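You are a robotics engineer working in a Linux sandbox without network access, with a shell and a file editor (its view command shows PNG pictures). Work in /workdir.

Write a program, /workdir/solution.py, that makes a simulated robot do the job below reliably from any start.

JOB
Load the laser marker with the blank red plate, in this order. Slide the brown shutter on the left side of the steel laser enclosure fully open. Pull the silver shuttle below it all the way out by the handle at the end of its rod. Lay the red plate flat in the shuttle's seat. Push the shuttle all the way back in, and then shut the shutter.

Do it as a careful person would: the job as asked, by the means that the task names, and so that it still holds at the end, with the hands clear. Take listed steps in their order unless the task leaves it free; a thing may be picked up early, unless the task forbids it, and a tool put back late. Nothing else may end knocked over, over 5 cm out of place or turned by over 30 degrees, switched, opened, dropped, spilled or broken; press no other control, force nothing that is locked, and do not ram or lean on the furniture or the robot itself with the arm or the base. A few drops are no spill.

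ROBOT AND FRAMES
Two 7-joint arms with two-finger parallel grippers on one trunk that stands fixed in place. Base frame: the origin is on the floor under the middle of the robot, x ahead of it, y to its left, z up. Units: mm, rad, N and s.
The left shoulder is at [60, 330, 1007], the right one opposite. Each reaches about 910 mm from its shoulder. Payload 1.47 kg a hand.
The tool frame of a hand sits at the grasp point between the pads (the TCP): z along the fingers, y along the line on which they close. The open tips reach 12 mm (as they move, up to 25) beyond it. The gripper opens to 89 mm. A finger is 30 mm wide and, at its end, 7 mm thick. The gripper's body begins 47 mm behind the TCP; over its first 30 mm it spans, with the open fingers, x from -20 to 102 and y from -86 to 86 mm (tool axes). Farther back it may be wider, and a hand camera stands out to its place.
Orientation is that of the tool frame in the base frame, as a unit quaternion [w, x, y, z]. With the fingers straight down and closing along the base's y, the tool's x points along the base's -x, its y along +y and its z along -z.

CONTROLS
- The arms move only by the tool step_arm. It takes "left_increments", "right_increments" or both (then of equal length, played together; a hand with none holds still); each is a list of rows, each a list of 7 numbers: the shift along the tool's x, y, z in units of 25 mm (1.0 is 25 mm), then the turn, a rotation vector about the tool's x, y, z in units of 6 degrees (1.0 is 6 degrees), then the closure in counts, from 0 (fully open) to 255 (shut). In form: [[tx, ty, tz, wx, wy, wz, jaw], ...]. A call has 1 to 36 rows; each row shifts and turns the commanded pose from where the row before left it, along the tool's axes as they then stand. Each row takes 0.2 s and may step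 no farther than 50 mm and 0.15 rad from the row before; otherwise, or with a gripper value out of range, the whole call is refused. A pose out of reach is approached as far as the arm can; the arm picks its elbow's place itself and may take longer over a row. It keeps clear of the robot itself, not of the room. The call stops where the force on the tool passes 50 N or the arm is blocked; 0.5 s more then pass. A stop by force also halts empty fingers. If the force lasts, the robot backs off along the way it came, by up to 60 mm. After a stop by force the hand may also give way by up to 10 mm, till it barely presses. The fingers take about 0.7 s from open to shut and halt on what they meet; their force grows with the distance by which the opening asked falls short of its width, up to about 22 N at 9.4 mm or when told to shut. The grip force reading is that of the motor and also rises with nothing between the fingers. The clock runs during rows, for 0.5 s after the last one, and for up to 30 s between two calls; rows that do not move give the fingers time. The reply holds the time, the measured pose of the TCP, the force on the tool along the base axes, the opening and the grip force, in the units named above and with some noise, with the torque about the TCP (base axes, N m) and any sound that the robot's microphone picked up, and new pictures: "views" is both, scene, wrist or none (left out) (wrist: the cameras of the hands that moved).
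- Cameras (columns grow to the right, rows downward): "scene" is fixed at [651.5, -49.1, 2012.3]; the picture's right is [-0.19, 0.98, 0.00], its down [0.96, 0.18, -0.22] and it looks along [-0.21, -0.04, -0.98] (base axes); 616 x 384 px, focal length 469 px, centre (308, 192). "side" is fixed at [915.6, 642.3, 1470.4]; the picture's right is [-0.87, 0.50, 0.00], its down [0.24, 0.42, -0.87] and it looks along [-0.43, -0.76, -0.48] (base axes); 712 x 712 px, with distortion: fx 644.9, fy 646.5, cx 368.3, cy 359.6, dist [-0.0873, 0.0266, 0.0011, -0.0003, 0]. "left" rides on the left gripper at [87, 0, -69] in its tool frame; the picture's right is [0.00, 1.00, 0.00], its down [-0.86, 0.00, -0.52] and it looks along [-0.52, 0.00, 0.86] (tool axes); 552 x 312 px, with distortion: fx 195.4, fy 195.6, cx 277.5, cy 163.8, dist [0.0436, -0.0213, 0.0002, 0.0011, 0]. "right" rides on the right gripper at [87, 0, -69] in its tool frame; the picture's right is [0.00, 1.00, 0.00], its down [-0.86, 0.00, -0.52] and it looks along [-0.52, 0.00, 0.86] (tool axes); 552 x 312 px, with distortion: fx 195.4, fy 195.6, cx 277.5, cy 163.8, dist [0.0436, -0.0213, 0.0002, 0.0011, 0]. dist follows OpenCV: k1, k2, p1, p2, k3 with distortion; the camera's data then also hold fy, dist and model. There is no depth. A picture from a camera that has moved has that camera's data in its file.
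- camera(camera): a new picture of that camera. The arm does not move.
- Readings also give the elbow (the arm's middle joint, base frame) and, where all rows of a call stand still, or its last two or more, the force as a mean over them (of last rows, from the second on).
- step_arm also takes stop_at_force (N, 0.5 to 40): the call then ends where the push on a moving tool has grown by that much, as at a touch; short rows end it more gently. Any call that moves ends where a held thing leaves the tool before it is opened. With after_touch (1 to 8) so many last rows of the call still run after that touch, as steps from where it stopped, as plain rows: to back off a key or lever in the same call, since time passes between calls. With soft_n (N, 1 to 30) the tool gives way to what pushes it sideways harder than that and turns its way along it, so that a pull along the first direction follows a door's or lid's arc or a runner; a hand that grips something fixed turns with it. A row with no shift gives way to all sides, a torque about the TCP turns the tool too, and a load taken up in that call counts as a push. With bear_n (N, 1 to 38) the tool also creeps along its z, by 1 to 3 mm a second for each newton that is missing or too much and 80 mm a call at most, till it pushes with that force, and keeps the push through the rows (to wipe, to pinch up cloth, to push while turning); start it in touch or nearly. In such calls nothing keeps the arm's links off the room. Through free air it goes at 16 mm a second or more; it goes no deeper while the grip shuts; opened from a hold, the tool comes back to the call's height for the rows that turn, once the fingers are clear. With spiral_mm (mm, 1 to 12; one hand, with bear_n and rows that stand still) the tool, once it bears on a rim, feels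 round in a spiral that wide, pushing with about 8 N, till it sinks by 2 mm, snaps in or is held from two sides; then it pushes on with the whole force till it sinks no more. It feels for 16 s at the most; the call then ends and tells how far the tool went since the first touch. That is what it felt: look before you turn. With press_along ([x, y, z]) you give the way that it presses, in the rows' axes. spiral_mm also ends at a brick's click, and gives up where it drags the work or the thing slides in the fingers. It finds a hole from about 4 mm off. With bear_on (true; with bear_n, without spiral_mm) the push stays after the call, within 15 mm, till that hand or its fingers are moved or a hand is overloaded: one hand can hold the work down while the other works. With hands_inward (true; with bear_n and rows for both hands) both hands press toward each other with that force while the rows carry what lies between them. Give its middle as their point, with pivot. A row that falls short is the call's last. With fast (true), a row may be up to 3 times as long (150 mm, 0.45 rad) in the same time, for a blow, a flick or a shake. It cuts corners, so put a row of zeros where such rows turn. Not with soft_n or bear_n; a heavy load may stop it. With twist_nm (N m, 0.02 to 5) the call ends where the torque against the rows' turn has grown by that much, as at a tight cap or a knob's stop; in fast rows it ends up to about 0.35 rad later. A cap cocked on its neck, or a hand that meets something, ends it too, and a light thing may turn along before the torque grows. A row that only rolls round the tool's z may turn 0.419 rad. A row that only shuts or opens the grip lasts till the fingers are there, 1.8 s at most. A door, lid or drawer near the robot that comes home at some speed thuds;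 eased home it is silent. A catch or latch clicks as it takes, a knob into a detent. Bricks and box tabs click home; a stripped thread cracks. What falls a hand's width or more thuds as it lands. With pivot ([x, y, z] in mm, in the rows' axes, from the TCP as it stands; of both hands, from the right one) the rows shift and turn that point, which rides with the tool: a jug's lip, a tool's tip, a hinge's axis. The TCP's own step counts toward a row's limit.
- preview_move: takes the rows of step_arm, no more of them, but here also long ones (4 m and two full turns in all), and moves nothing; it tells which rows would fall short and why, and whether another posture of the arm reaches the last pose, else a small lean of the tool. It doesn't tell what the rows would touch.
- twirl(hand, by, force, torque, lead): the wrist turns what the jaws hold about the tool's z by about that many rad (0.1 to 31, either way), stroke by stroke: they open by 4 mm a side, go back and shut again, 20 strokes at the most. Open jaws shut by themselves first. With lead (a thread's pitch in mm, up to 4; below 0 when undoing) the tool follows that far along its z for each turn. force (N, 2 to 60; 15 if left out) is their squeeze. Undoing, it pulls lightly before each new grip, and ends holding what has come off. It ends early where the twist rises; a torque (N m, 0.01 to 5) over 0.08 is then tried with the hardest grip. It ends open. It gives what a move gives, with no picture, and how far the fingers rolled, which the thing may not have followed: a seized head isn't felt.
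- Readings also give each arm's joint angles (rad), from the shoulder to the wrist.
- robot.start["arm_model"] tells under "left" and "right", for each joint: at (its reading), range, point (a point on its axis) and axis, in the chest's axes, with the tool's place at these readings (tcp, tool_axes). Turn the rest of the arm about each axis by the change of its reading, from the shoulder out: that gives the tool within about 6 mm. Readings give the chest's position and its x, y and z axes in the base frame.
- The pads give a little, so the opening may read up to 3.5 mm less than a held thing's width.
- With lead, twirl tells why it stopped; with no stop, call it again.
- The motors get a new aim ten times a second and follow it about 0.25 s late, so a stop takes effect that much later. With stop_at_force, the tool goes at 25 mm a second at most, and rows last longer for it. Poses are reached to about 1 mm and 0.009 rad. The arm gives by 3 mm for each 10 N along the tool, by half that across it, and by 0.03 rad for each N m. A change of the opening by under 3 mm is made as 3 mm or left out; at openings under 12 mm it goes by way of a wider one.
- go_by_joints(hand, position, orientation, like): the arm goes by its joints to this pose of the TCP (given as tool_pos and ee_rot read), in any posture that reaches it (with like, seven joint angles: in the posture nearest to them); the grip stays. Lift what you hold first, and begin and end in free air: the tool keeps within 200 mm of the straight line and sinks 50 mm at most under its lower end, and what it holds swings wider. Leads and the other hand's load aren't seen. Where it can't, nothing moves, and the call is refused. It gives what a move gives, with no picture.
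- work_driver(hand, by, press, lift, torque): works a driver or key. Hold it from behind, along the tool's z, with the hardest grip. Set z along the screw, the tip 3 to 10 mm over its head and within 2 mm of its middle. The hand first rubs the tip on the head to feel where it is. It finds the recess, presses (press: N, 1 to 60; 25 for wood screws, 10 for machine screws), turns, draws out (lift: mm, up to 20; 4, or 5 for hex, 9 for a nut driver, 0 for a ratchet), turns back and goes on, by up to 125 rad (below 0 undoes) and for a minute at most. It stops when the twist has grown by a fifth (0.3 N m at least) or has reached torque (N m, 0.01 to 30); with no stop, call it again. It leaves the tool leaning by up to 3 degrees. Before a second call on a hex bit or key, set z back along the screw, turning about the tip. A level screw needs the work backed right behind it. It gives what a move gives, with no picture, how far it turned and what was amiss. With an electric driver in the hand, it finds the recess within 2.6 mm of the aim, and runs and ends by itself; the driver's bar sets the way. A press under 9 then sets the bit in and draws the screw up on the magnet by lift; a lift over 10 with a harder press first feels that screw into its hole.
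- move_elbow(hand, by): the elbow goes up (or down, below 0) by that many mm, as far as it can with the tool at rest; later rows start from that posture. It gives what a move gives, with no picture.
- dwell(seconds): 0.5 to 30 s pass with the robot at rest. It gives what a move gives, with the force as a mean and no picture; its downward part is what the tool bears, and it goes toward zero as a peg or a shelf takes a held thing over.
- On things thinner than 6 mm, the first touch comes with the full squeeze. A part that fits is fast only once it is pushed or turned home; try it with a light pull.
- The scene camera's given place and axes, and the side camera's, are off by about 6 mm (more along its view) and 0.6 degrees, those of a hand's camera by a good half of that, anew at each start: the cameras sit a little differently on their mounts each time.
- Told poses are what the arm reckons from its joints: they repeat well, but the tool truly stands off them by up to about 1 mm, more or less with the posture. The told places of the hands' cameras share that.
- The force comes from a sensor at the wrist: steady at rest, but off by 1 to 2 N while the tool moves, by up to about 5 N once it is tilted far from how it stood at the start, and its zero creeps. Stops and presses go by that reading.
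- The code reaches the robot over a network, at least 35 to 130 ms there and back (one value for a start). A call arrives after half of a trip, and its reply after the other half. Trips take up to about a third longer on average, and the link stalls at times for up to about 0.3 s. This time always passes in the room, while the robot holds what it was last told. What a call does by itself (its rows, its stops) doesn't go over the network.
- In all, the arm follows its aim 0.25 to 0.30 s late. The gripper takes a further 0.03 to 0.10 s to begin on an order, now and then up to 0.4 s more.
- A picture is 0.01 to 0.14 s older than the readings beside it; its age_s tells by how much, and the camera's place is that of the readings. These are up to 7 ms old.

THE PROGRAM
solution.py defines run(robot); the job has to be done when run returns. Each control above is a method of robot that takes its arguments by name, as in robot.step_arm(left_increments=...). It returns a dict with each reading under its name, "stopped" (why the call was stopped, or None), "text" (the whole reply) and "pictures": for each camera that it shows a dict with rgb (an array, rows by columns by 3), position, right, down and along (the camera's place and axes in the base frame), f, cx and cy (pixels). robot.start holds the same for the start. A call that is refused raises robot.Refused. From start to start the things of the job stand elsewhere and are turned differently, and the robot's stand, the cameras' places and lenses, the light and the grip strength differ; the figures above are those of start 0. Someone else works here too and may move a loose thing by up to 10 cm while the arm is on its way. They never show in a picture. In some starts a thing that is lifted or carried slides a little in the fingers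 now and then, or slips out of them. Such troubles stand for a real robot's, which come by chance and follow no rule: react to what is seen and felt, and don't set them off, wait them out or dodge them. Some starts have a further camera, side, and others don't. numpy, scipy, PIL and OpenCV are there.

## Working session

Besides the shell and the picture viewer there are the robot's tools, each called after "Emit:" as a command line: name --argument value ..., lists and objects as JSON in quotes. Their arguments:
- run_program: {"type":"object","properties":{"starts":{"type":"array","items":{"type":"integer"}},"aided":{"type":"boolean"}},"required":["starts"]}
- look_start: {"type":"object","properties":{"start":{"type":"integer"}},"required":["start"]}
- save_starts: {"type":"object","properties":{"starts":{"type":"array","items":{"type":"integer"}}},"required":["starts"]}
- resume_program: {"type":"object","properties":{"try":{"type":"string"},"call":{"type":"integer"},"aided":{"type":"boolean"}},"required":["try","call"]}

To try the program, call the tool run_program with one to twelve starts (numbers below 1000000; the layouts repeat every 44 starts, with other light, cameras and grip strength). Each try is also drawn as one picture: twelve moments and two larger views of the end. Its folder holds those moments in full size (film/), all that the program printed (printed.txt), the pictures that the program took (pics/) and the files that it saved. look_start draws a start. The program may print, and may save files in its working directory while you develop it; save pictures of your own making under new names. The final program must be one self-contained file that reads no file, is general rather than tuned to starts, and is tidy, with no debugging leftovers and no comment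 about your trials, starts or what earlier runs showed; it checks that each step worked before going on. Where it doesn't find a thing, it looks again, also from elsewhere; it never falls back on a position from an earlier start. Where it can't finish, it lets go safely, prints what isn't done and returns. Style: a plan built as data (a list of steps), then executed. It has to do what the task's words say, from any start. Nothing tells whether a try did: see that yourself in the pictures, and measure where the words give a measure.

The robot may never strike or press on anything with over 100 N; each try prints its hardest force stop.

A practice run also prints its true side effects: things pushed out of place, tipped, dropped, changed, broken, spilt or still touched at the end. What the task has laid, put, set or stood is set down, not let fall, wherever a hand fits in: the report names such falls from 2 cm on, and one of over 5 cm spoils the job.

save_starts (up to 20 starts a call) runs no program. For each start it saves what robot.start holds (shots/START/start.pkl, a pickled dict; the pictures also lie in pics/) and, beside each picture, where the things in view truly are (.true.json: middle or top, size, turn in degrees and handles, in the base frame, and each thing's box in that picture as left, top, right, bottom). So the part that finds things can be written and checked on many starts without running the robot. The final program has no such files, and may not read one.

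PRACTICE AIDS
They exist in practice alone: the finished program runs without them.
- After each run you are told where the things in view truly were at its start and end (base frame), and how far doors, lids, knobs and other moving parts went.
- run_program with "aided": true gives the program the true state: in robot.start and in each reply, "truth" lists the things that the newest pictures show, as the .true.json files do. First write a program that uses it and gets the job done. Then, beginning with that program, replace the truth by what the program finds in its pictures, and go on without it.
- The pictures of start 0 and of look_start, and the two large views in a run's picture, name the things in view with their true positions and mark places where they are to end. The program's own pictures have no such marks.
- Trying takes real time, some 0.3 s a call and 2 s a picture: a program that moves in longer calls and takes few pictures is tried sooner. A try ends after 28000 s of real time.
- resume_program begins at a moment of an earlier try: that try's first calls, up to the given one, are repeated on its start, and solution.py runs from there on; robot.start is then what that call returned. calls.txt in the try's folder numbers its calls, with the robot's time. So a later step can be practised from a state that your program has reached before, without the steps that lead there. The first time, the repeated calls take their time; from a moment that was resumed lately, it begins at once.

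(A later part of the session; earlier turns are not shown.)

```bash
cd /workdir && ls && cat build.sh && wc -l src/*.py && cat src/a_head.py src/b_view.py
```

```text
ba.py
build.sh
dv.py
e1.py
e2.py
e3.py
e4.py
ed.py
he004.npy
lg.sh
parts
pics
runs
sheet.py
shots
sol.py
solution.py
src
src_v1
src_v2
start0
summ.py
summ2.py
summ3.py
t1.py
t10.py
t11.py
t12.py
t13.py
t14.py
t15.py
t16.py
t17.py
t2.py
t3.py
t4.py
t5.py
t6.py
t7.py
t8.py
t9.py
v
vs.py
x1.py
xlib.py
#!/bin/bash
cd /workdir
if [ "$1" = final ]; then cat src/[a-g]_*.py > solution.py; else cat src/[a-g]_*.py src/z_dev.py $1 > solution.py; fi
cat src/[a-g]_*.py > sol.py
python3 -c "import ast;ast.parse(open('solution.py').read())"
  123 src/a_head.py
  223 src/b_view.py
  130 src/c_arm.py
  275 src/d_move.py
  233 src/e_station.py
  415 src/f_plate.py
   49 src/g_plan.py
   61 src/z_dev.py
 1509 total
"""Load the laser marker with the blank red plate.

The job is the list PLAN at the end of this file. Poses are 4 x 4 matrices, in mm. Unless a name
says otherwise they are given in the station's frame: its origin is on the floor under the handle
of the pushed-in shuttle, y is the way the shuttle is pulled, and z is up.
"""
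import itertools
from collections import namedtuple
from functools import partial

import cv2
import numpy as np
from scipy.ndimage import map_coordinates
from scipy.optimize import least_squares
from scipy.spatial.transform import Rotation

# ---------------------------------------------------------------- the station's build

TABLE = 900.0
PLATE = np.array([110.0, 50.0, 3.0])
CORNERS = np.array([[1, 1, 0], [-1, 1, 0], [-1, -1, 0], [1, -1, 0]]) * PLATE / 2
SHUTTER_TRAVEL = 100.0
SHUTTER_GRIP = np.array([-14.0, -61.0, 1026.0])
SHUTTLE_TRAVEL = 150.0
SHUTTLE_GRIP = np.array([0.0, 2.0, 985.0])
SEAT = np.array([0.0, -29.0, 957.0])
SEAT_SIZE = np.array([114.0, 56.0])

# Parts of the table top as (x from, x to, y from, y to).
GREEN_PARTS = [(-265, 272, 90, 640), (165, 268, -98, 88), (-265, -115, -98, 88), (-400, -265, -200, 0)]
BARE_PARTS = [(-115, 165, -98, 88), (272, 400, -98, 640), (268, 400, -200, -98), (-400, -270, 120, 640),
              (-235, -140, 395, 585), (-150, 272, 640, 700)]

# Borders of the green covering as (x, y, x, y), with the green on their left.
GREEN_BORDERS = [(-113.6, -20, -113.6, 80), (163.5, 80, 163.5, -60), (190, -95.7, 260, -95.7),
                 (266.5, -90, 266.5, 80), (-250, 94.4, 260, 94.4), (-125, 89.7, -250, 89.7),
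                 (260, 89.7, 175, 89.7), (-261, 300, -261, 100)]

# What stands in the way, as (x from, x to, y from, y to, z from, z to).
FIXED_BOXES = [
    (-440, 900, -900, 1200, 800, TABLE),    # table
    (-210, 202, -400, -97, 900, 1152),      # enclosure
    (-190, 240, -305, -155, 1150, 1398),    # laser head
    (-102, -62, -100, -80, 900, 1150),      # shutter guides, the far one with its cable
    (62, 128, -100, -58, 900, 1125),
    (-80, 80, -100, -84, 1135, 1170),       # shutter catch
    (-14, 14, -100, 86, 900, 940),          # shuttle rail
    (-74, -54, 0, 45, 900, 962),            # light barriers beside the rail
    (52, 130, -60, 48, 900, 965),
    (-138, -104, -85, -20, 900, 965),
    (252, 276, 210, 234, 900, 1080),        # screwdriver and its stand
    (240, 400, 196, 248, 1080, 1400),
    (230, 350, 165, 285, 1078, 1148),
    (292, 900, -900, 1200, 900, 1080),      # the back of the bench
    (274, 292, 320, 640, 900, 915),
    (360, 900, -900, 1200, 900, 2000),
    (-240, -132, 393, 590, 900, 912),       # blue nest and its sensors
    (-215, -135, 345, 395, 900, 950),
    (-215, -140, 590, 665, 900, 965),
    (-175, 300, 640, 1200, 900, 976),       # feed box
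]
SHUTTER_BOXES = [(-29, 52, -97, -61, 1015, 1037)]
SHUTTLE_BOXES = [(-11, 11, -11, 11, 936, 993), (-7, 7, -115, 0, 940, 953), (-37, 37, -245, -112, 944, 957)]


class Failure(Exception):
    """A step could not be done."""


# ---------------------------------------------------------------- geometry

UP = np.array([0.0, 0.0, 1.0])
AHEAD = np.array([0.0, 1.0, 0.0])


def unit(v):
    v = np.asarray(v, float)
    return v / np.linalg.norm(v, axis=-1, keepdims=True)


def heading(angle):
    return np.array([np.cos(angle), np.sin(angle), 0.0])


def bearing(v):
    return np.arctan2(v[1], v[0])


COMPASS = [heading(angle) for angle in np.arange(2, 10) * np.pi / 4]


def pose(position=(0, 0, 0), rotvec=(0, 0, 0)):
    T = np.eye(4)
    T[:3, :3] = Rotation.from_rotvec(rotvec).as_matrix()
    T[:3, 3] = position
    return T


def tool_pose(position, fingers, camera_side):
    """The tool pose whose fingers point one way and whose camera is on the given side."""
    z = unit(fingers)
    y = unit(np.cross(z, camera_side))
    T = pose(position)
    T[:3, :3] = np.stack([np.cross(y, z), y, z], axis=1)
    return T


def shifted(T, by):
    return pose(by) @ T


def apply(T, points):
    return np.asarray(points, float) @ T[:3, :3].T + T[:3, 3]


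def inverse(T):
    return np.linalg.inv(T)


def rotvec_of(T):
    return Rotation.from_matrix(T[..., :3, :3]).as_rotvec()


# ---------------------------------------------------------------- pictures

class View:
    """One picture, with its camera's lens and its told pose in the base frame."""

    def __init__(self, picture):
        self.rgb = cv2.GaussianBlur(np.asarray(picture["rgb"], np.float32), (0, 0), 0.7)
        self.pose = pose(picture["position"])
        axes = np.stack([picture["right"], picture["down"], picture["along"]], axis=1)
        self.pose[:3, :3] = Rotation.from_matrix(axes).as_matrix()
        self.focal = np.array([picture["f"], picture.get("fy") or picture["f"]])
        self.centre = np.array([picture["cx"], picture["cy"]])
        self.dist = np.zeros(5) if picture.get("dist") is None else np.asarray(picture["dist"], float)
        self.screens = np.zeros((0, 4))

    def pixels(self, points):
        """Where points in the camera's frame show; far outside the picture if they cannot."""
        depth = np.maximum(points[..., 2], 1e-3)
        x, y = points[..., 0] / depth, points[..., 1] / depth
        k1, k2, p1, p2, k3 = self.dist
        r = np.minimum(x * x + y * y, 3.0)
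        gain = 1 + k1 * r + k2 * r ** 2 + k3 * r ** 3
        bent = np.stack([x * gain + 2 * p1 * x * y + p2 * (r + 2 * x * x),
                         y * gain + 2 * p2 * x * y + p1 * (r + 2 * y * y)], axis=-1)
        return np.where(r[..., None] < 3.0, self.centre + self.focal * bent, -100.0)

    def sample(self, image, points):
        """The image's values at points in the camera's frame, NaN outside the picture."""
        at = self.pixels(points)
        return map_coordinates(image, [at[..., 1], at[..., 0]], order=1, cval=np.nan)

    def shows(self, points):
        """Which points in the camera's frame lie in the picture and behind none of the spheres in `screens`."""
        at = self.pixels(points)
        inside = ((at > 4) & (at < np.array(self.rgb.shape[1::-1]) - 5)).all(axis=1)
        centres, radii = self.screens[:, :3], self.screens[:, 3]
        nearest = np.clip(points @ centres.T / (points * points).sum(axis=1)[:, None], 0, 1)
        return inside & (np.linalg.norm(nearest[..., None] * points[:, None] - centres, axis=2) > radii).all(axis=1)

    def from_above(self, image, camera, centre, half, step):
        """The image as laid on a level square around centre; rows run along y, columns along x."""
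        ticks = np.arange(-half, half + step / 2, step)
        x, y = np.meshgrid(ticks, ticks)
        points = np.stack([x, y, np.zeros_like(x)], axis=-1) + centre
        return self.sample(image, apply(inverse(camera), points))

    def green_over_red(self):
        return self.rgb[..., 1] - self.rgb[..., 0]

    def is_green(self):
        r, g, b = np.moveaxis(self.rgb, -1, 0)
        return ((g - r > 0.22 * g + 6) & (g > 0.93 * b)).astype(np.float32)

    def is_red(self):
        r, g, b = np.moveaxis(self.rgb, -1, 0)
        return ((r - g > 0.42 * r + 6) & (r - b > 0.35 * r) & (g - b < 0.2 * (r - g))).astype(np.float32)

    def is_blue(self):
        r, g, b = np.moveaxis(self.rgb, -1, 0)
        return ((b - r > 0.35 * b + 6) & (b - g > 0.22 * b)).astype(np.float32)


def rough_station(views):
    """The station's pose in the base frame from the pattern of its green covering, and a score."""
    step, half = 8.0, 1400.0
    layers = np.array([v.from_above(v.is_green(), v.pose, UP * TABLE, half, step) for v in views])
    seen = np.nan_to_num(1.3 * np.fmax.reduce(layers) - 0.3).astype(np.float32)
    ticks = np.arange(-100, 101) * step
    x, y = np.meshgrid(ticks, ticks)
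    pattern = np.zeros(x.shape, np.float32)
    for parts, weight in ((GREEN_PARTS, 1.0), (BARE_PARTS, -2.0)):
        for x0, x1, y0, y1 in parts:
            pattern[(x >= x0) & (x < x1) & (y >= y0) & (y < y1)] = weight
    pattern *= 1 + 2 * ((np.abs(x) < 300) & (np.abs(y) < 100))
    seen = np.pad(seen, 100)

    def match(yaw):
        spin = cv2.getRotationMatrix2D((100, 100), -np.degrees(yaw), 1)
        scores = cv2.matchTemplate(seen, cv2.warpAffine(pattern, spin, x.shape), cv2.TM_CCORR)
        _, best, _, at = cv2.minMaxLoc(scores)
        return best, yaw, np.array(at) * step - half

    yaw = max(map(match, np.radians(np.arange(0, 360, 4))), key=lambda m: m[0])[1]
    best, yaw, at = max(map(match, yaw + np.radians(np.arange(-4, 4.1, 0.5))), key=lambda m: m[0])
    return pose([*at, 0], UP * yaw), best / (pattern[pattern > 0].sum() - 0.3 * pattern[pattern < 0].sum())


class Outline:
    """Points along straight borders on a level plane, each with its border's direction."""

    def __init__(self, borders, height, spacing):
        points, along = [], []
        for x0, y0, x1, y1 in borders:
            a, b = np.array([x0, y0, height]), np.array([x1, y1, height])
            count = int(np.linalg.norm(b - a) / spacing) + 1
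            points.append(np.linspace(a, b, count))
            along.append(np.tile(unit(b - a), (count, 1)))
        self.points, self.along = np.vstack(points), np.vstack(along)

    @classmethod
    def rectangle(cls, size, spacing=2.0, corner=5.0):
        a, b = size[0] / 2, size[1] / 2
        return cls([(corner - a, -b, a - corner, -b), (a, corner - b, a, b - corner),
                    (a - corner, b, corner - a, b), (-a, b - corner, -a, corner - b)], 0.0, spacing)

    def keep(self, which):
        self.points, self.along = self.points[which], self.along[which]

    def trace(self, view, image, in_camera, span, least):
        """Near each point, find where the image rises most to the border's left.

        Gives the indices of the points with a rise of at least `least` a pixel, and the rays there.
        """
        left = np.cross(UP, self.along)
        offsets = np.linspace(-span, span, 49)
        probes = apply(in_camera, self.points[:, None] + offsets[:, None] * left[:, None])
        at = view.pixels(probes)
        pitch = np.linalg.norm(np.diff(at, axis=1), axis=-1) + 1e-9
        rise = np.diff(view.sample(image, probes), axis=1) / pitch
        inside = np.isfinite(rise).all(axis=1)
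        rise = np.nan_to_num(rise)
        peak = rise.argmax(axis=1)[:, None]
        top = np.take_along_axis(rise, peak, axis=1)
        near = np.abs(np.arange(rise.shape[1]) - peak) * pitch < 2.5
        weight = np.maximum(rise - 0.5 * top, 0) * near + 1e-9
        found = (weight * (offsets[1:] + offsets[:-1]) / 2).sum(axis=1) / weight.sum(axis=1)
        good = np.flatnonzero(inside & (top[:, 0] > least) & (np.abs(found) < 0.9 * span))
        return good, unit(apply(in_camera, self.points[good] + found[good, None] * left[good]))

    def misses(self, view, in_camera, good, rays):
        """By how many pixels the rays miss their borders."""
        normals = unit(np.cross(apply(in_camera, self.points[good]), self.along[good] @ in_camera[:3, :3].T))
        return (normals * rays).sum(axis=1) * view.focal[0]


def fit_outline(outline, sights, place, spread, spans, least):
    """Fit parameters so that an outline lies on the borders seen in several pictures.

    sights are pairs of a view and an image; place(parameters, view) is the outline's pose in that
    camera; spread is how far each parameter is expected to be from zero. Gives the parameters and,
    for each picture, which of the outline's points were confirmed.
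    """
    spread = np.asarray(spread, float)
    x = np.zeros(len(spread))
    for span in spans:
        traces = [outline.trace(view, image, place(x, view), span, least) for view, image in sights]

        def misses(x):
            return [outline.misses(view, place(x, view), *trace) for (view, _), trace in zip(sights, traces)]

        def cost(x):
            scale = 0.12 * span
            soft = [np.sign(m) * scale * np.sqrt(np.log1p((m / scale) ** 2)) for m in misses(x)]
            return np.concatenate(soft + [x / spread])

        x = least_squares(cost, x, x_scale=spread, max_nfev=25).x
    confirmed = np.zeros((len(sights), len(outline.points)), bool)
    for row, (good, _), miss in zip(confirmed, traces, misses(x)):
        row[good] = np.abs(miss) < 1.0
    return x, confirmed


def coloured_patch(view, mask, camera, half, step, within=None):
    """The points of a mask's largest patch as laid on the plane z = 0, or None if it is too small."""
    laid = np.nan_to_num(view.from_above(mask, camera, np.zeros(3), half, step)) > 0.5
    if within is not None:
        ticks = np.arange(laid.shape[0]) * step - half
        laid &= ((ticks > within[0]) & (ticks < within[1])) & ((ticks > within[2]) & (ticks < within[3]))[:, None]
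    reach = np.ones((int(24 / step) | 1,) * 2, np.uint8)
    count, labels = cv2.connectedComponents(cv2.dilate(laid.astype(np.uint8), reach))
    areas = np.bincount(labels[laid], minlength=count) * step ** 2
    if areas.max() < 0.2 * PLATE[0] * PLATE[1]:
        return None
    return (np.argwhere(laid & (labels == areas.argmax()))[:, ::-1] * step - half).astype(np.float32)


def box_round(patch):
    """The pose of the smallest rectangle round a patch, and by how much it is smaller than a plate."""
    centre, size, angle = cv2.minAreaRect(patch)
    yaw = np.radians(angle + 90 * (size[0] < size[1]))
    return pose([*centre, 0], UP * yaw), PLATE[:2] - np.sort(size)[::-1]


def poses_from_corners(patch, camera):
    """The poses, at any height and tilt, in which a plate would cast this patch on the plane z = 0."""
    hull = cv2.convexHull(patch)
    shapes = (cv2.approxPolyDP(hull, share * cv2.arcLength(hull, True), True) for share in (0.02, 0.04, 0.06))
    corners = next((shape[:, 0] for shape in shapes if len(shape) == 4), None)
    if corners is None:
        return []
    rays = apply(inverse(camera), np.c_[corners, np.zeros(4)])
    found = []
    for first in (0, 1):
        seen = np.roll(rays[:, :2] / rays[:, 2:], first, axis=0)
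        _, turns, shifts, misses = cv2.solvePnPGeneric(CORNERS, seen, np.eye(3), None, flags=cv2.SOLVEPNP_IPPE)
        found += [(float(miss[0]), camera @ pose(shift[:, 0], turn[:, 0]))
                  for turn, shift, miss in zip(turns, shifts, misses)]
    return [T for miss, T in sorted(found, key=lambda option: option[0]) if miss < 0.03 and T[2, 2] > 0.1]


def fit_plate(view, camera, guess, spread, sides=2):
    """The red plate's pose near a guess, from its edges; None unless enough of them bear it out.

    A plate's frame lies in the middle of its top face, with x along its length.
    """
    outline = Outline.rectangle(PLATE)
    in_camera = inverse(camera) @ guess
    eye = inverse(in_camera)[:3, 3]
    flank_shows = ((eye - outline.points) * np.cross(UP, outline.along)).sum(axis=1) < 0
    outline.points[flank_shows, 2] -= PLATE[2]
    outline.keep(view.shows(apply(in_camera, outline.points)))
    if len(outline.points) < 30:
        return None
    x, confirmed = fit_outline(outline, [(view, -view.green_over_red())],
                               lambda x, _: in_camera @ pose(x[:3], x[3:]), spread, (9, 5, 3, 3), 3.0)
    found = np.array([confirmed[0, outline.along @ way > 0.9].sum() >= 6 for way in COMPASS[::2]])
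    if confirmed.mean() < 0.6 or found.sum() < sides or not (found[0::2].any() and found[1::2].any()):
        return None
    plate = guess @ pose(x[:3], x[3:])
    round_it = apply(inverse(camera) @ plate, Outline.rectangle(PLATE + 14).points)
    return plate if np.nansum(view.sample(view.is_red(), round_it)) < 3 else None
```

```bash
cd /workdir && cat src/c_arm.py src/d_move.py
```

```text
# ---------------------------------------------------------------- the arm's build

FINGER_HALF = 15.0
CAMERA = np.array([87.0, 0.0, -69.0])
OPEN = 88.8
PINCH_OPENING = 66.0
STRAIGHTEST_ELBOW = 0.58
ELBOW_ASIDE = 0.3
NO_HAND = np.zeros((0, 4))


def tip_length(opening):
    """How far the fingertips reach beyond the TCP."""
    return 55 * np.sqrt(1 - (opening / 110 - 0.15) ** 2) - 29.4


def hand_spheres(opening, held=None):
    """Spheres (x, y, z, radius) in the tool frame that cover the hand and a plate held in it."""
    tip, half = tip_length(opening), opening / 2
    spheres = [(0, 0, -68, 24), (90, 0, -78, 24), (65, 0, -110, 10), (45, 0, -135, 10),
               (0, 0, -175, 42), (0, 0, -215, 42), (0, 0, -255, 44)]
    for s in (-1, 1):
        spheres += [(x, s * (half + 3.5), tip - 4, 4.5) for x in (-11, 0, 11)]
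        spheres += [(x, s * (half + 5), tip - z, 8) for x in (-8, 8) for z in (16, 30)]
        spheres += [(0, s * (half + 14), -25, 16), (0, s * (half + 22), -48, 20), (0, s * 38, -68, 24),
                    (0, s * 25, -100, 33), (0, s * 18, -135, 40), (-40, s * 8, -90, 16), (-40, s * 8, -106, 16)]
    if held is not None:
        rim = apply(held, Outline.rectangle(PLATE, 17, 0).points - UP)
        spheres += [(*point, 2) for point in rim]
    return np.array(spheres, float)


class Linkage:
    """One arm's kinematics in the base frame. All methods work on many postures at once."""

    def __init__(self, start, name):
        model = start["arm_model"][name]
        chest = pose(start["chest position"], Rotation.from_matrix(np.transpose(start["chest axes"])).as_rotvec())
        self.zero = np.array(model["at"])
        self.low, self.high = np.array(model["range"]).T + [[0.12], [-0.12]]
        self.low[3] = STRAIGHTEST_ELBOW
        self.points = apply(chest, model["point"])
        self.axes = unit(model["axis"]) @ chest[:3, :3].T
        self.tool = chest @ pose(model["tcp"], Rotation.from_matrix(np.transpose(model["tool_axes"])).as_rotvec())
        self.shoulder = self.points[0]
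        self.sense = np.sign(self.axes[0, 2])
        self.rest = np.array([0, 0, -self.sense * ELBOW_ASIDE, 0, 0, 0, 0])

    def forward(self, q):
        """Tool poses, and a point on each joint's axis and its direction."""
        q = np.atleast_2d(q)
        turns = Rotation.from_rotvec(((q - self.zero)[..., None] * self.axes).reshape(-1, 3)).as_matrix()
        turns = turns.reshape(len(q), 7, 3, 3)
        T = np.tile(np.eye(4), (len(q), 1, 1))
        points, axes = np.empty((2, len(q), 7, 3))
        for i in range(7):
            points[:, i] = T[:, :3, :3] @ self.points[i] + T[:, :3, 3]
            axes[:, i] = T[:, :3, :3] @ self.axes[i]
            T[:, :3, :3] = T[:, :3, :3] @ turns[:, i]
            T[:, :3, 3] = points[:, i] - T[:, :3, :3] @ self.points[i]
        return T @ self.tool, points, axes

    def solve(self, goals, q, rounds=14, tidy=0):
        """Postures near q that reach the goals, and which do. The first `tidy` rounds untwist the arm."""
        q = np.array(q, float)
        low, high = np.minimum(self.low, q), np.maximum(self.high, q)
        for k in range(rounds):
            T, points, axes = self.forward(q)
            turn = rotvec_of(goals[:, :3, :3] @ T[:, :3, :3].transpose(0, 2, 1))
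            error = np.hstack([(goals - T)[:, :3, 3] / 300, turn])
            if k >= tidy and np.abs(error).max() < 3e-4:
                break
            Jt = np.concatenate([np.cross(axes, T[:, None, :3, 3] - points) / 300, axes], axis=2)
            J = Jt.transpose(0, 2, 1)
            pull = (0.5 * (k < tidy) * (self.rest - q) * [0, 0, 1, 0, 0.1, 0, 0])[..., None]
            step = (pull + Jt @ np.linalg.solve(J @ Jt + 4e-4 * np.eye(6), error[..., None] - J @ pull))[..., 0]
            step *= np.minimum(1, 0.4 / (np.abs(step).max(axis=1, keepdims=True) + 1e-9))
            q = np.clip(q + step, low, high)
        return q, np.abs(error).max(axis=1) < 2e-3

    def track(self, goals, q):
        """The postures that the robot takes from q through the goals: it turns its joints as little as it can."""
        postures = [np.atleast_2d(q)]
        for goal in goals:
            postures.append(self.solve(goal[None], postures[-1], rounds=4)[0])
        return np.vstack(postures)

    def postures(self, goals, forearm_roll=0.0):
        """Postures for the goals with the elbow up and away from the enclosure, and which goals they reach."""
        out = goals[:, :3, 3] - 150 * goals[:, :3, 2] - self.shoulder
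        bend = np.interp(np.linalg.norm(out, axis=1), (300, 700), (2.5, 1.0))
        q = np.zeros((len(goals), 7))
        q[:, 0], q[:, 1], q[:, 3] = self.sense * np.arctan2(out[:, 1], out[:, 0]), 1.6 - 0.8 * bend, bend
        q[:, 4], q[:, 5] = forearm_roll, 1.1
        own = self.forward(q)[0]
        swing = np.cross(goals[:, :3, 2], own[:, :3, 2])
        swing *= (np.arccos(np.clip((goals[:, :3, 2] * own[:, :3, 2]).sum(axis=1), -1, 1))
                  / (np.linalg.norm(swing, axis=1) + 1e-9))[:, None]
        camera_side = Rotation.from_rotvec(swing).apply(goals[:, :3, 0])
        roll = np.arctan2((camera_side * own[:, :3, 1]).sum(axis=1), (camera_side * own[:, :3, 0]).sum(axis=1))
        q[:, 6] = np.clip(self.sense * roll, self.low[6], self.high[6])
        q, reached = self.solve(goals, q, rounds=26, tidy=16)
        return q, reached & (np.abs(q - self.rest)[:, 2] < 0.6)

    def spheres(self, q, hand):
        """Centres and radii of spheres that cover the arm, given those of its hand."""
        T, points, axes = self.forward(q)
        axes = axes * self.sense
        shoulder, elbow, wrist = points[:, 1], points[:, 3], points[:, 5]
        links = [(shoulder + 130 * axes[:, 2] + 30 * axes[:, 1], 80)]
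        links += [(elbow + aside * axes[:, 3], 52) for aside in (-55, 0, 55)]
        links += [(wrist - back * axes[:, 4] + aside * axes[:, 3], radius)
                  for back, aside, radius in ((255, -55, 52), (255, -5, 52), (205, 0, 50), (155, 0, 48))]
        links += [((elbow + wrist - 255 * axes[:, 4]) / 2 - 65 * axes[:, 3], 46)]
        links += [(wrist - back * axes[:, 4] + aside * axes[:, 5], radius)
                  for back, aside, radius in ((110, -40, 40), (60, -60, 38), (0, -45, 46), (0, 5, 48))]
        centres = np.concatenate([np.stack([centre for centre, _ in links], axis=1),
                                  hand[:, :3] @ T[:, :3, :3].transpose(0, 2, 1) + T[:, None, :3, 3]], axis=1)
        return centres, np.r_[[radius for _, radius in links], hand[:, 3]]


def box_distance(points, boxes):
    """The distance from each point to the nearest box."""
    nearest = np.full(points.shape[:-1], np.inf)
    for box in boxes:
        outside = np.maximum(np.maximum(box[0::2] - points, points - box[1::2]), 0)
        nearest = np.minimum(nearest, np.einsum("...i,...i", outside, outside))
    return np.sqrt(nearest)


# ---------------------------------------------------------------- moving

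ROWS_A_CALL = 36
ROW_TURN = 0.11
TRAVEL_PACE = 32.0
CARRY_PACE = 16.0
TRAVEL_MARGIN = 18.0
TIGHT_MARGIN = 12.0


class Cell:
    """The robot, its latest readings, and what is known of the room."""

    def __init__(self, robot):
        self.robot = robot
        self.readings = dict(robot.start)
        self.views = [View(picture) for picture in robot.start["pictures"].values()]
        self.station = self.seat = None
        self.measured = False
        self.shutter = self.shuttle = 0.0
        self.plate = self.blue_plate = self.worker = None
        self.plate_hint = None
        self.arms = [Arm(self, name) for name in ("left", "right")]

    def call(self, control, **arguments):
        reply = getattr(self.robot, control)(**arguments)
        self.readings.update(reply)
        return reply

    def look(self, camera):
        return View(self.call("camera", camera=camera)["pictures"][camera])

    def fixed_cameras(self):
        return [name for name in ("scene", "side") if name in self.robot.start["pictures"]]

    def other(self, arm):
        return self.arms[1 - self.arms.index(arm)]

    def holder(self):
        return next((arm for arm in self.arms if arm.held is not None), None)

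    def distance(self, points, shuttle=None):
        """The distance from points to the nearest thing of the room, with the shuttle as it is or as given."""
        shuttle = self.shuttle if shuttle is None else shuttle
        boxes = np.vstack([FIXED_BOXES, np.add(SHUTTER_BOXES, [0, 0, 0, 0, self.shutter, self.shutter]),
                           np.add(SHUTTLE_BOXES, [0, 0, shuttle, shuttle, 0, 0])])
        nearest = box_distance(points, boxes)
        if self.blue_plate is not None:
            a, b = PLATE[:2] / 2
            box = np.array([[-a, a, -b, b, -PLATE[2], 5]])
            nearest = np.minimum(nearest, box_distance(apply(inverse(self.blue_plate), points), box))
        return nearest


class Arm:
    """One arm with its hand and its camera."""

    def __init__(self, cell, name):
        self.cell, self.name = cell, name
        self.linkage = Linkage(cell.robot.start, name)
        self.aim = self.told()
        self.opening = OPEN
        self.held = None
        self.mount = np.eye(4)

    def read(self, what):
        return np.array(self.cell.readings[f"{self.name}_{what}"], float)

    def told(self):
        """The measured tool pose in the base frame."""
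        return pose(self.read("tool_pos"), Rotation.from_quat(np.roll(self.read("ee_rot"), -1)).as_rotvec())

    def tool(self):
        return inverse(self.cell.station) @ self.told()

    def aimed(self):
        return inverse(self.cell.station) @ self.aim

    def shoulder(self):
        return apply(inverse(self.cell.station), self.linkage.shoulder)

    def look(self):
        """A picture from the hand's camera, and that camera's pose."""
        view = self.cell.look(self.name)
        camera = inverse(self.cell.station) @ view.pose @ self.mount
        spheres = hand_spheres(self.read("width"))
        spheres = spheres[spheres[:, 0] < 20]
        view.screens = np.c_[apply(inverse(camera) @ self.tool(), spheres[:, :3]), spheres[:, 3] + 2]
        return view, camera

    def room(self, q, hand, shuttle=None):
        """For each posture, the room left between the station and this arm with a given hand."""
        centres, radii = self.linkage.spheres(q, hand)
        return (self.cell.distance(apply(inverse(self.cell.station), centres), shuttle) - radii).min(axis=1)

    def clearance(self, q=None):
        """For each posture, or the present one, the room left to the station and the other arm as they are."""
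        q = self.read("joint angles") if q is None else q
        hand = hand_spheres(self.read("width"), self.held)
        centres, radii = self.linkage.spheres(q, hand)
        room = self.room(q, hand)
        other = self.cell.other(self)
        its_centres, its_radii = other.linkage.spheres(other.read("joint angles"), hand_spheres(OPEN))
        for centre, radius in zip(its_centres[0], its_radii):
            if radius > 20:
                room = np.minimum(room, (np.linalg.norm(centres - centre, axis=2) - radii - radius).min(axis=1))
        return room

    def assess(self, poses, opening, held=None, shuttle=None):
        """The postures for tool poses and the room left in each; far below zero where out of reach."""
        q, reached = self.linkage.postures(self.cell.station @ np.array(poses))
        room = np.full(len(q), -1000.0)
        if reached.any():
            room[reached] = self.room(q[reached], hand_spheres(opening, held), shuttle)
        return q, room

    def follow(self, goals, **options):
        """Go through poses given in the base frame, one a row. Tells whether the robot stopped early."""
        if self.cell.station is not None:
            room = self.room(self.linkage.track(goals, self.read("joint angles")), NO_HAND)
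            if room.min() < min(room[0] - 2, 0):
                raise Failure(f"the {self.name} arm's elbow or wrist would touch the station")
        jaw = int(np.clip(round((OPEN - self.opening) / 0.35), 0, 255)) if self.opening else 255
        stopped = False
        for first in range(0, len(goals), ROWS_A_CALL):
            part = np.array([self.aim, *goals[first:first + ROWS_A_CALL]])
            steps = inverse(part[:-1]) @ part[1:]
            rows = np.hstack([steps[:, :3, 3] / 25, np.degrees(rotvec_of(steps)) / 6]).tolist()
            increments = {f"{self.name}_increments": [row + [jaw] for row in rows]}
            stopped = bool(self.cell.call("step_arm", **increments, **options)["stopped"])
            self.aim = self.told() if stopped else part[-1]
            if stopped:
                break
        if self.held is not None and self.read("width") < PLATE[1] - 10:
            self.cell.plate, self.cell.plate_hint = None, (self.tool() @ self.held)[:3, 3] * [1, 1, 0] + UP * TABLE
            self.held = None
            raise Failure("the plate left the fingers")
        return stopped

    def line(self, goal, pace):
        """Poses in the base frame on the straight way from the commanded pose to a goal."""
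        step = inverse(self.aimed()) @ goal
        shift, turn = step[:3, 3], rotvec_of(step)
        count = int(max(np.linalg.norm(shift) / pace, np.linalg.norm(turn) / ROW_TURN)) + 1
        return [self.aim @ pose(shift * k / count, turn * k / count) for k in range(1, count + 1)]

    def run_through(self, goals, **options):
        if self.follow(goals, **options):
            raise Failure(f"the {self.name} arm met something on its way")
        if np.linalg.norm((self.told() - self.aim)[:3, 3]) > 8:
            raise Failure(f"the {self.name} arm fell short of its goal")

    def move(self, goal, pace=12.0, **options):
        self.run_through(self.line(goal, pace), **options)

    def feel(self, goal, force, pace=1.0):
        """Go straight toward a goal until the push grows by a force. Tells whether it did."""
        return self.follow(self.line(goal, pace), stop_at_force=force)

    def grip(self, opening):
        """Set the fingers to an opening, or shut them with 0. Gives the opening that they reach."""
        if opening:
            self.held = None
        self.opening = opening
        self.follow([self.aim] * 2)
        for _ in range(2):
            if opening and abs(self.read("width") - opening) > 3:
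                self.follow([self.aim] * 3)
        return float(self.read("width"))

    def withdraw(self, shifts):
        """Shift the hand by the first of these shifts that leaves it about as much room as any."""
        goals = np.array([shifted(self.aimed(), shift * share) for shift in shifts for share in np.arange(1, 7) / 6])
        here = np.tile(self.read("joint angles"), (len(goals), 1))
        q, reached = self.linkage.solve(self.cell.station @ goals, here)
        room = np.where(reached, np.minimum(self.clearance(q), 10), -100).reshape(len(shifts), -1)
        score = room.min(axis=1) + room.mean(axis=1)
        self.move(shifted(self.aimed(), shifts[np.argmax(score > score.max() - 1)]), pace=8, stop_at_force=10)

    def stretch(self, q0, q1, margin):
        """Postures on a way between two on which the TCP goes straight, or None if it is not free."""
        ends = self.linkage.forward([q0, q1])[0][:, :3, 3]
        count = int(max(np.linalg.norm(ends[1] - ends[0]) / 14, np.abs(q1 - q0).max() / 0.08)) + 2
        q = np.linspace(q0, q1, count)
        goals = self.linkage.forward(q)[0]
        goals[:, :3, 3] = np.linspace(*ends, count)
        q, reached = self.linkage.solve(goals, q)
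        if not reached.all() or np.abs(np.diff(q, axis=0)).max() > 0.25 or self.clearance(q).min() < margin:
            return None
        return q

    def route(self, q0, q1, margin, rise):
        """Free stretches from one posture to another, by way of up to two others at most `rise` higher; or None."""
        margin = min(margin, self.clearance([q0, q1]).min() - 2)
        direct = self.stretch(q0, q1, margin)
        if direct is not None:
            return [direct]
        chance = np.random.default_rng(0)
        ends = self.linkage.forward([q0, q1])[0][:, :3, 3]
        share = np.clip(chance.uniform(-0.3, 1.3, (400, 1)), 0, 1)
        q = q0 + share * (q1 - q0)
        goals = self.linkage.forward(q)[0]
        aside = chance.normal(0, 1, (400, 3)) * chance.uniform(15, 170, (400, 1))
        aside[:, 2] = chance.uniform(0, rise, 400)
        goals[:, :3, 3] = ends[0] + share * (ends[1] - ends[0]) + aside
        q, reached = self.linkage.solve(goals, q)
        room = self.clearance(q)
        length = np.linalg.norm(goals[:, None, :3, 3] - ends, axis=2).sum(axis=1)
        order = [k for k in np.argsort(length - 3 * np.minimum(room, 45)) if reached[k] and room[k] > margin + 3]
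        openings, closings = [], []
        for k in order[:40] + order[40::6]:
            first, last = self.stretch(q0, q[k], margin), self.stretch(q[k], q1, margin)
            if first is not None and last is not None:
                return [first, last]
            openings += [(q[k], first)] * (first is not None)
            closings += [(q[k], last)] * (last is not None)
        for (a, first), (b, last) in itertools.product(openings[::3], closings[::3]):
            middle = self.stretch(a, b, margin)
            if middle is not None:
                return [first, middle, last]
        return None

    def swing_elbow(self, q):
        """Take another posture with the tool where it is, if there is room for that."""
        if self.clearance(np.linspace(self.read("joint angles"), q, 9)).min() > 8:
            reply = self.cell.call("go_by_joints", hand=self.name, like=q.tolist(),
                                   position=self.read("tool_pos").tolist(), orientation=self.read("ee_rot").tolist())
            self.aim = self.told()
            if reply["stopped"]:
                raise Failure(f"the {self.name} arm met something as it swung its elbow")

    def traverse(self, postures):
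        """Go along a stretch. The elbow strays from the planned postures, so an empty hand stops to bring it back."""
        while len(postures) > 1:
            poses = self.linkage.forward(postures)[0]
            foreseen = self.linkage.track(poses[1:], self.read("joint angles"))
            stray = (foreseen - postures)[:, 2]
            amiss = (np.abs(stray - stray[0]) > 0.4) | (self.room(foreseen, NO_HAND) < 10)
            last = max(np.argmax(amiss), 1) if amiss.any() and self.held is None else len(postures) - 1
            self.run_through(paced([self.aim, *poses[1:last + 1]], TRAVEL_PACE if self.held is None else CARRY_PACE))
            if self.held is None and abs(stray[last]) > 0.2:
                self.swing_elbow(postures[last])
            postures = postures[last:]

    def travel(self, goal):
        """Go to a pose through free air, round whatever is in the way; with the plate, keep low."""
        for forearm_roll in (0.0, 2.0, -2.0):
            q, reached = self.linkage.postures((self.cell.station @ goal)[None], forearm_roll)
            if reached[0] and self.clearance(q)[0] > 0:
                break
        else:
            raise Failure(f"the {self.name} arm has no room at its goal")
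        low, high = [(TIGHT_MARGIN, 10), (TIGHT_MARGIN, 80)], [(TRAVEL_MARGIN, 250), (TIGHT_MARGIN, 150)]
        ways = high if self.held is None else low
        stretches = next(filter(None, (self.route(self.read("joint angles"), q[0], *way) for way in ways)), None)
        if stretches is None:
            raise Failure(f"there is no free way for the {self.name} arm")
        for postures in stretches:
            self.traverse(postures)
        self.aim = self.told()


def paced(poses, pace):
    """The way through closely spaced poses, cut into rows of even effort that start and end gently."""
    poses = np.array(poses)
    steps = inverse(poses[:-1]) @ poses[1:]
    turns = rotvec_of(steps)
    effort = np.maximum(np.linalg.norm(steps[:, :3, 3], axis=1) / pace, np.linalg.norm(turns, axis=1) / ROW_TURN)
    effort = np.r_[0, np.cumsum(effort + 1e-6)]
    sizes = np.r_[0.5, np.ones(int(effort[-1])), 0.5]
    marks = np.interp(np.cumsum(sizes) / sizes.sum() * effort[-1], effort, np.arange(len(poses)))
    index = np.minimum(marks.astype(int), len(steps) - 1)
    return [poses[k] @ pose(steps[k, :3, 3] * f, turns[k] * f) for k, f in zip(index, marks - index)]
```

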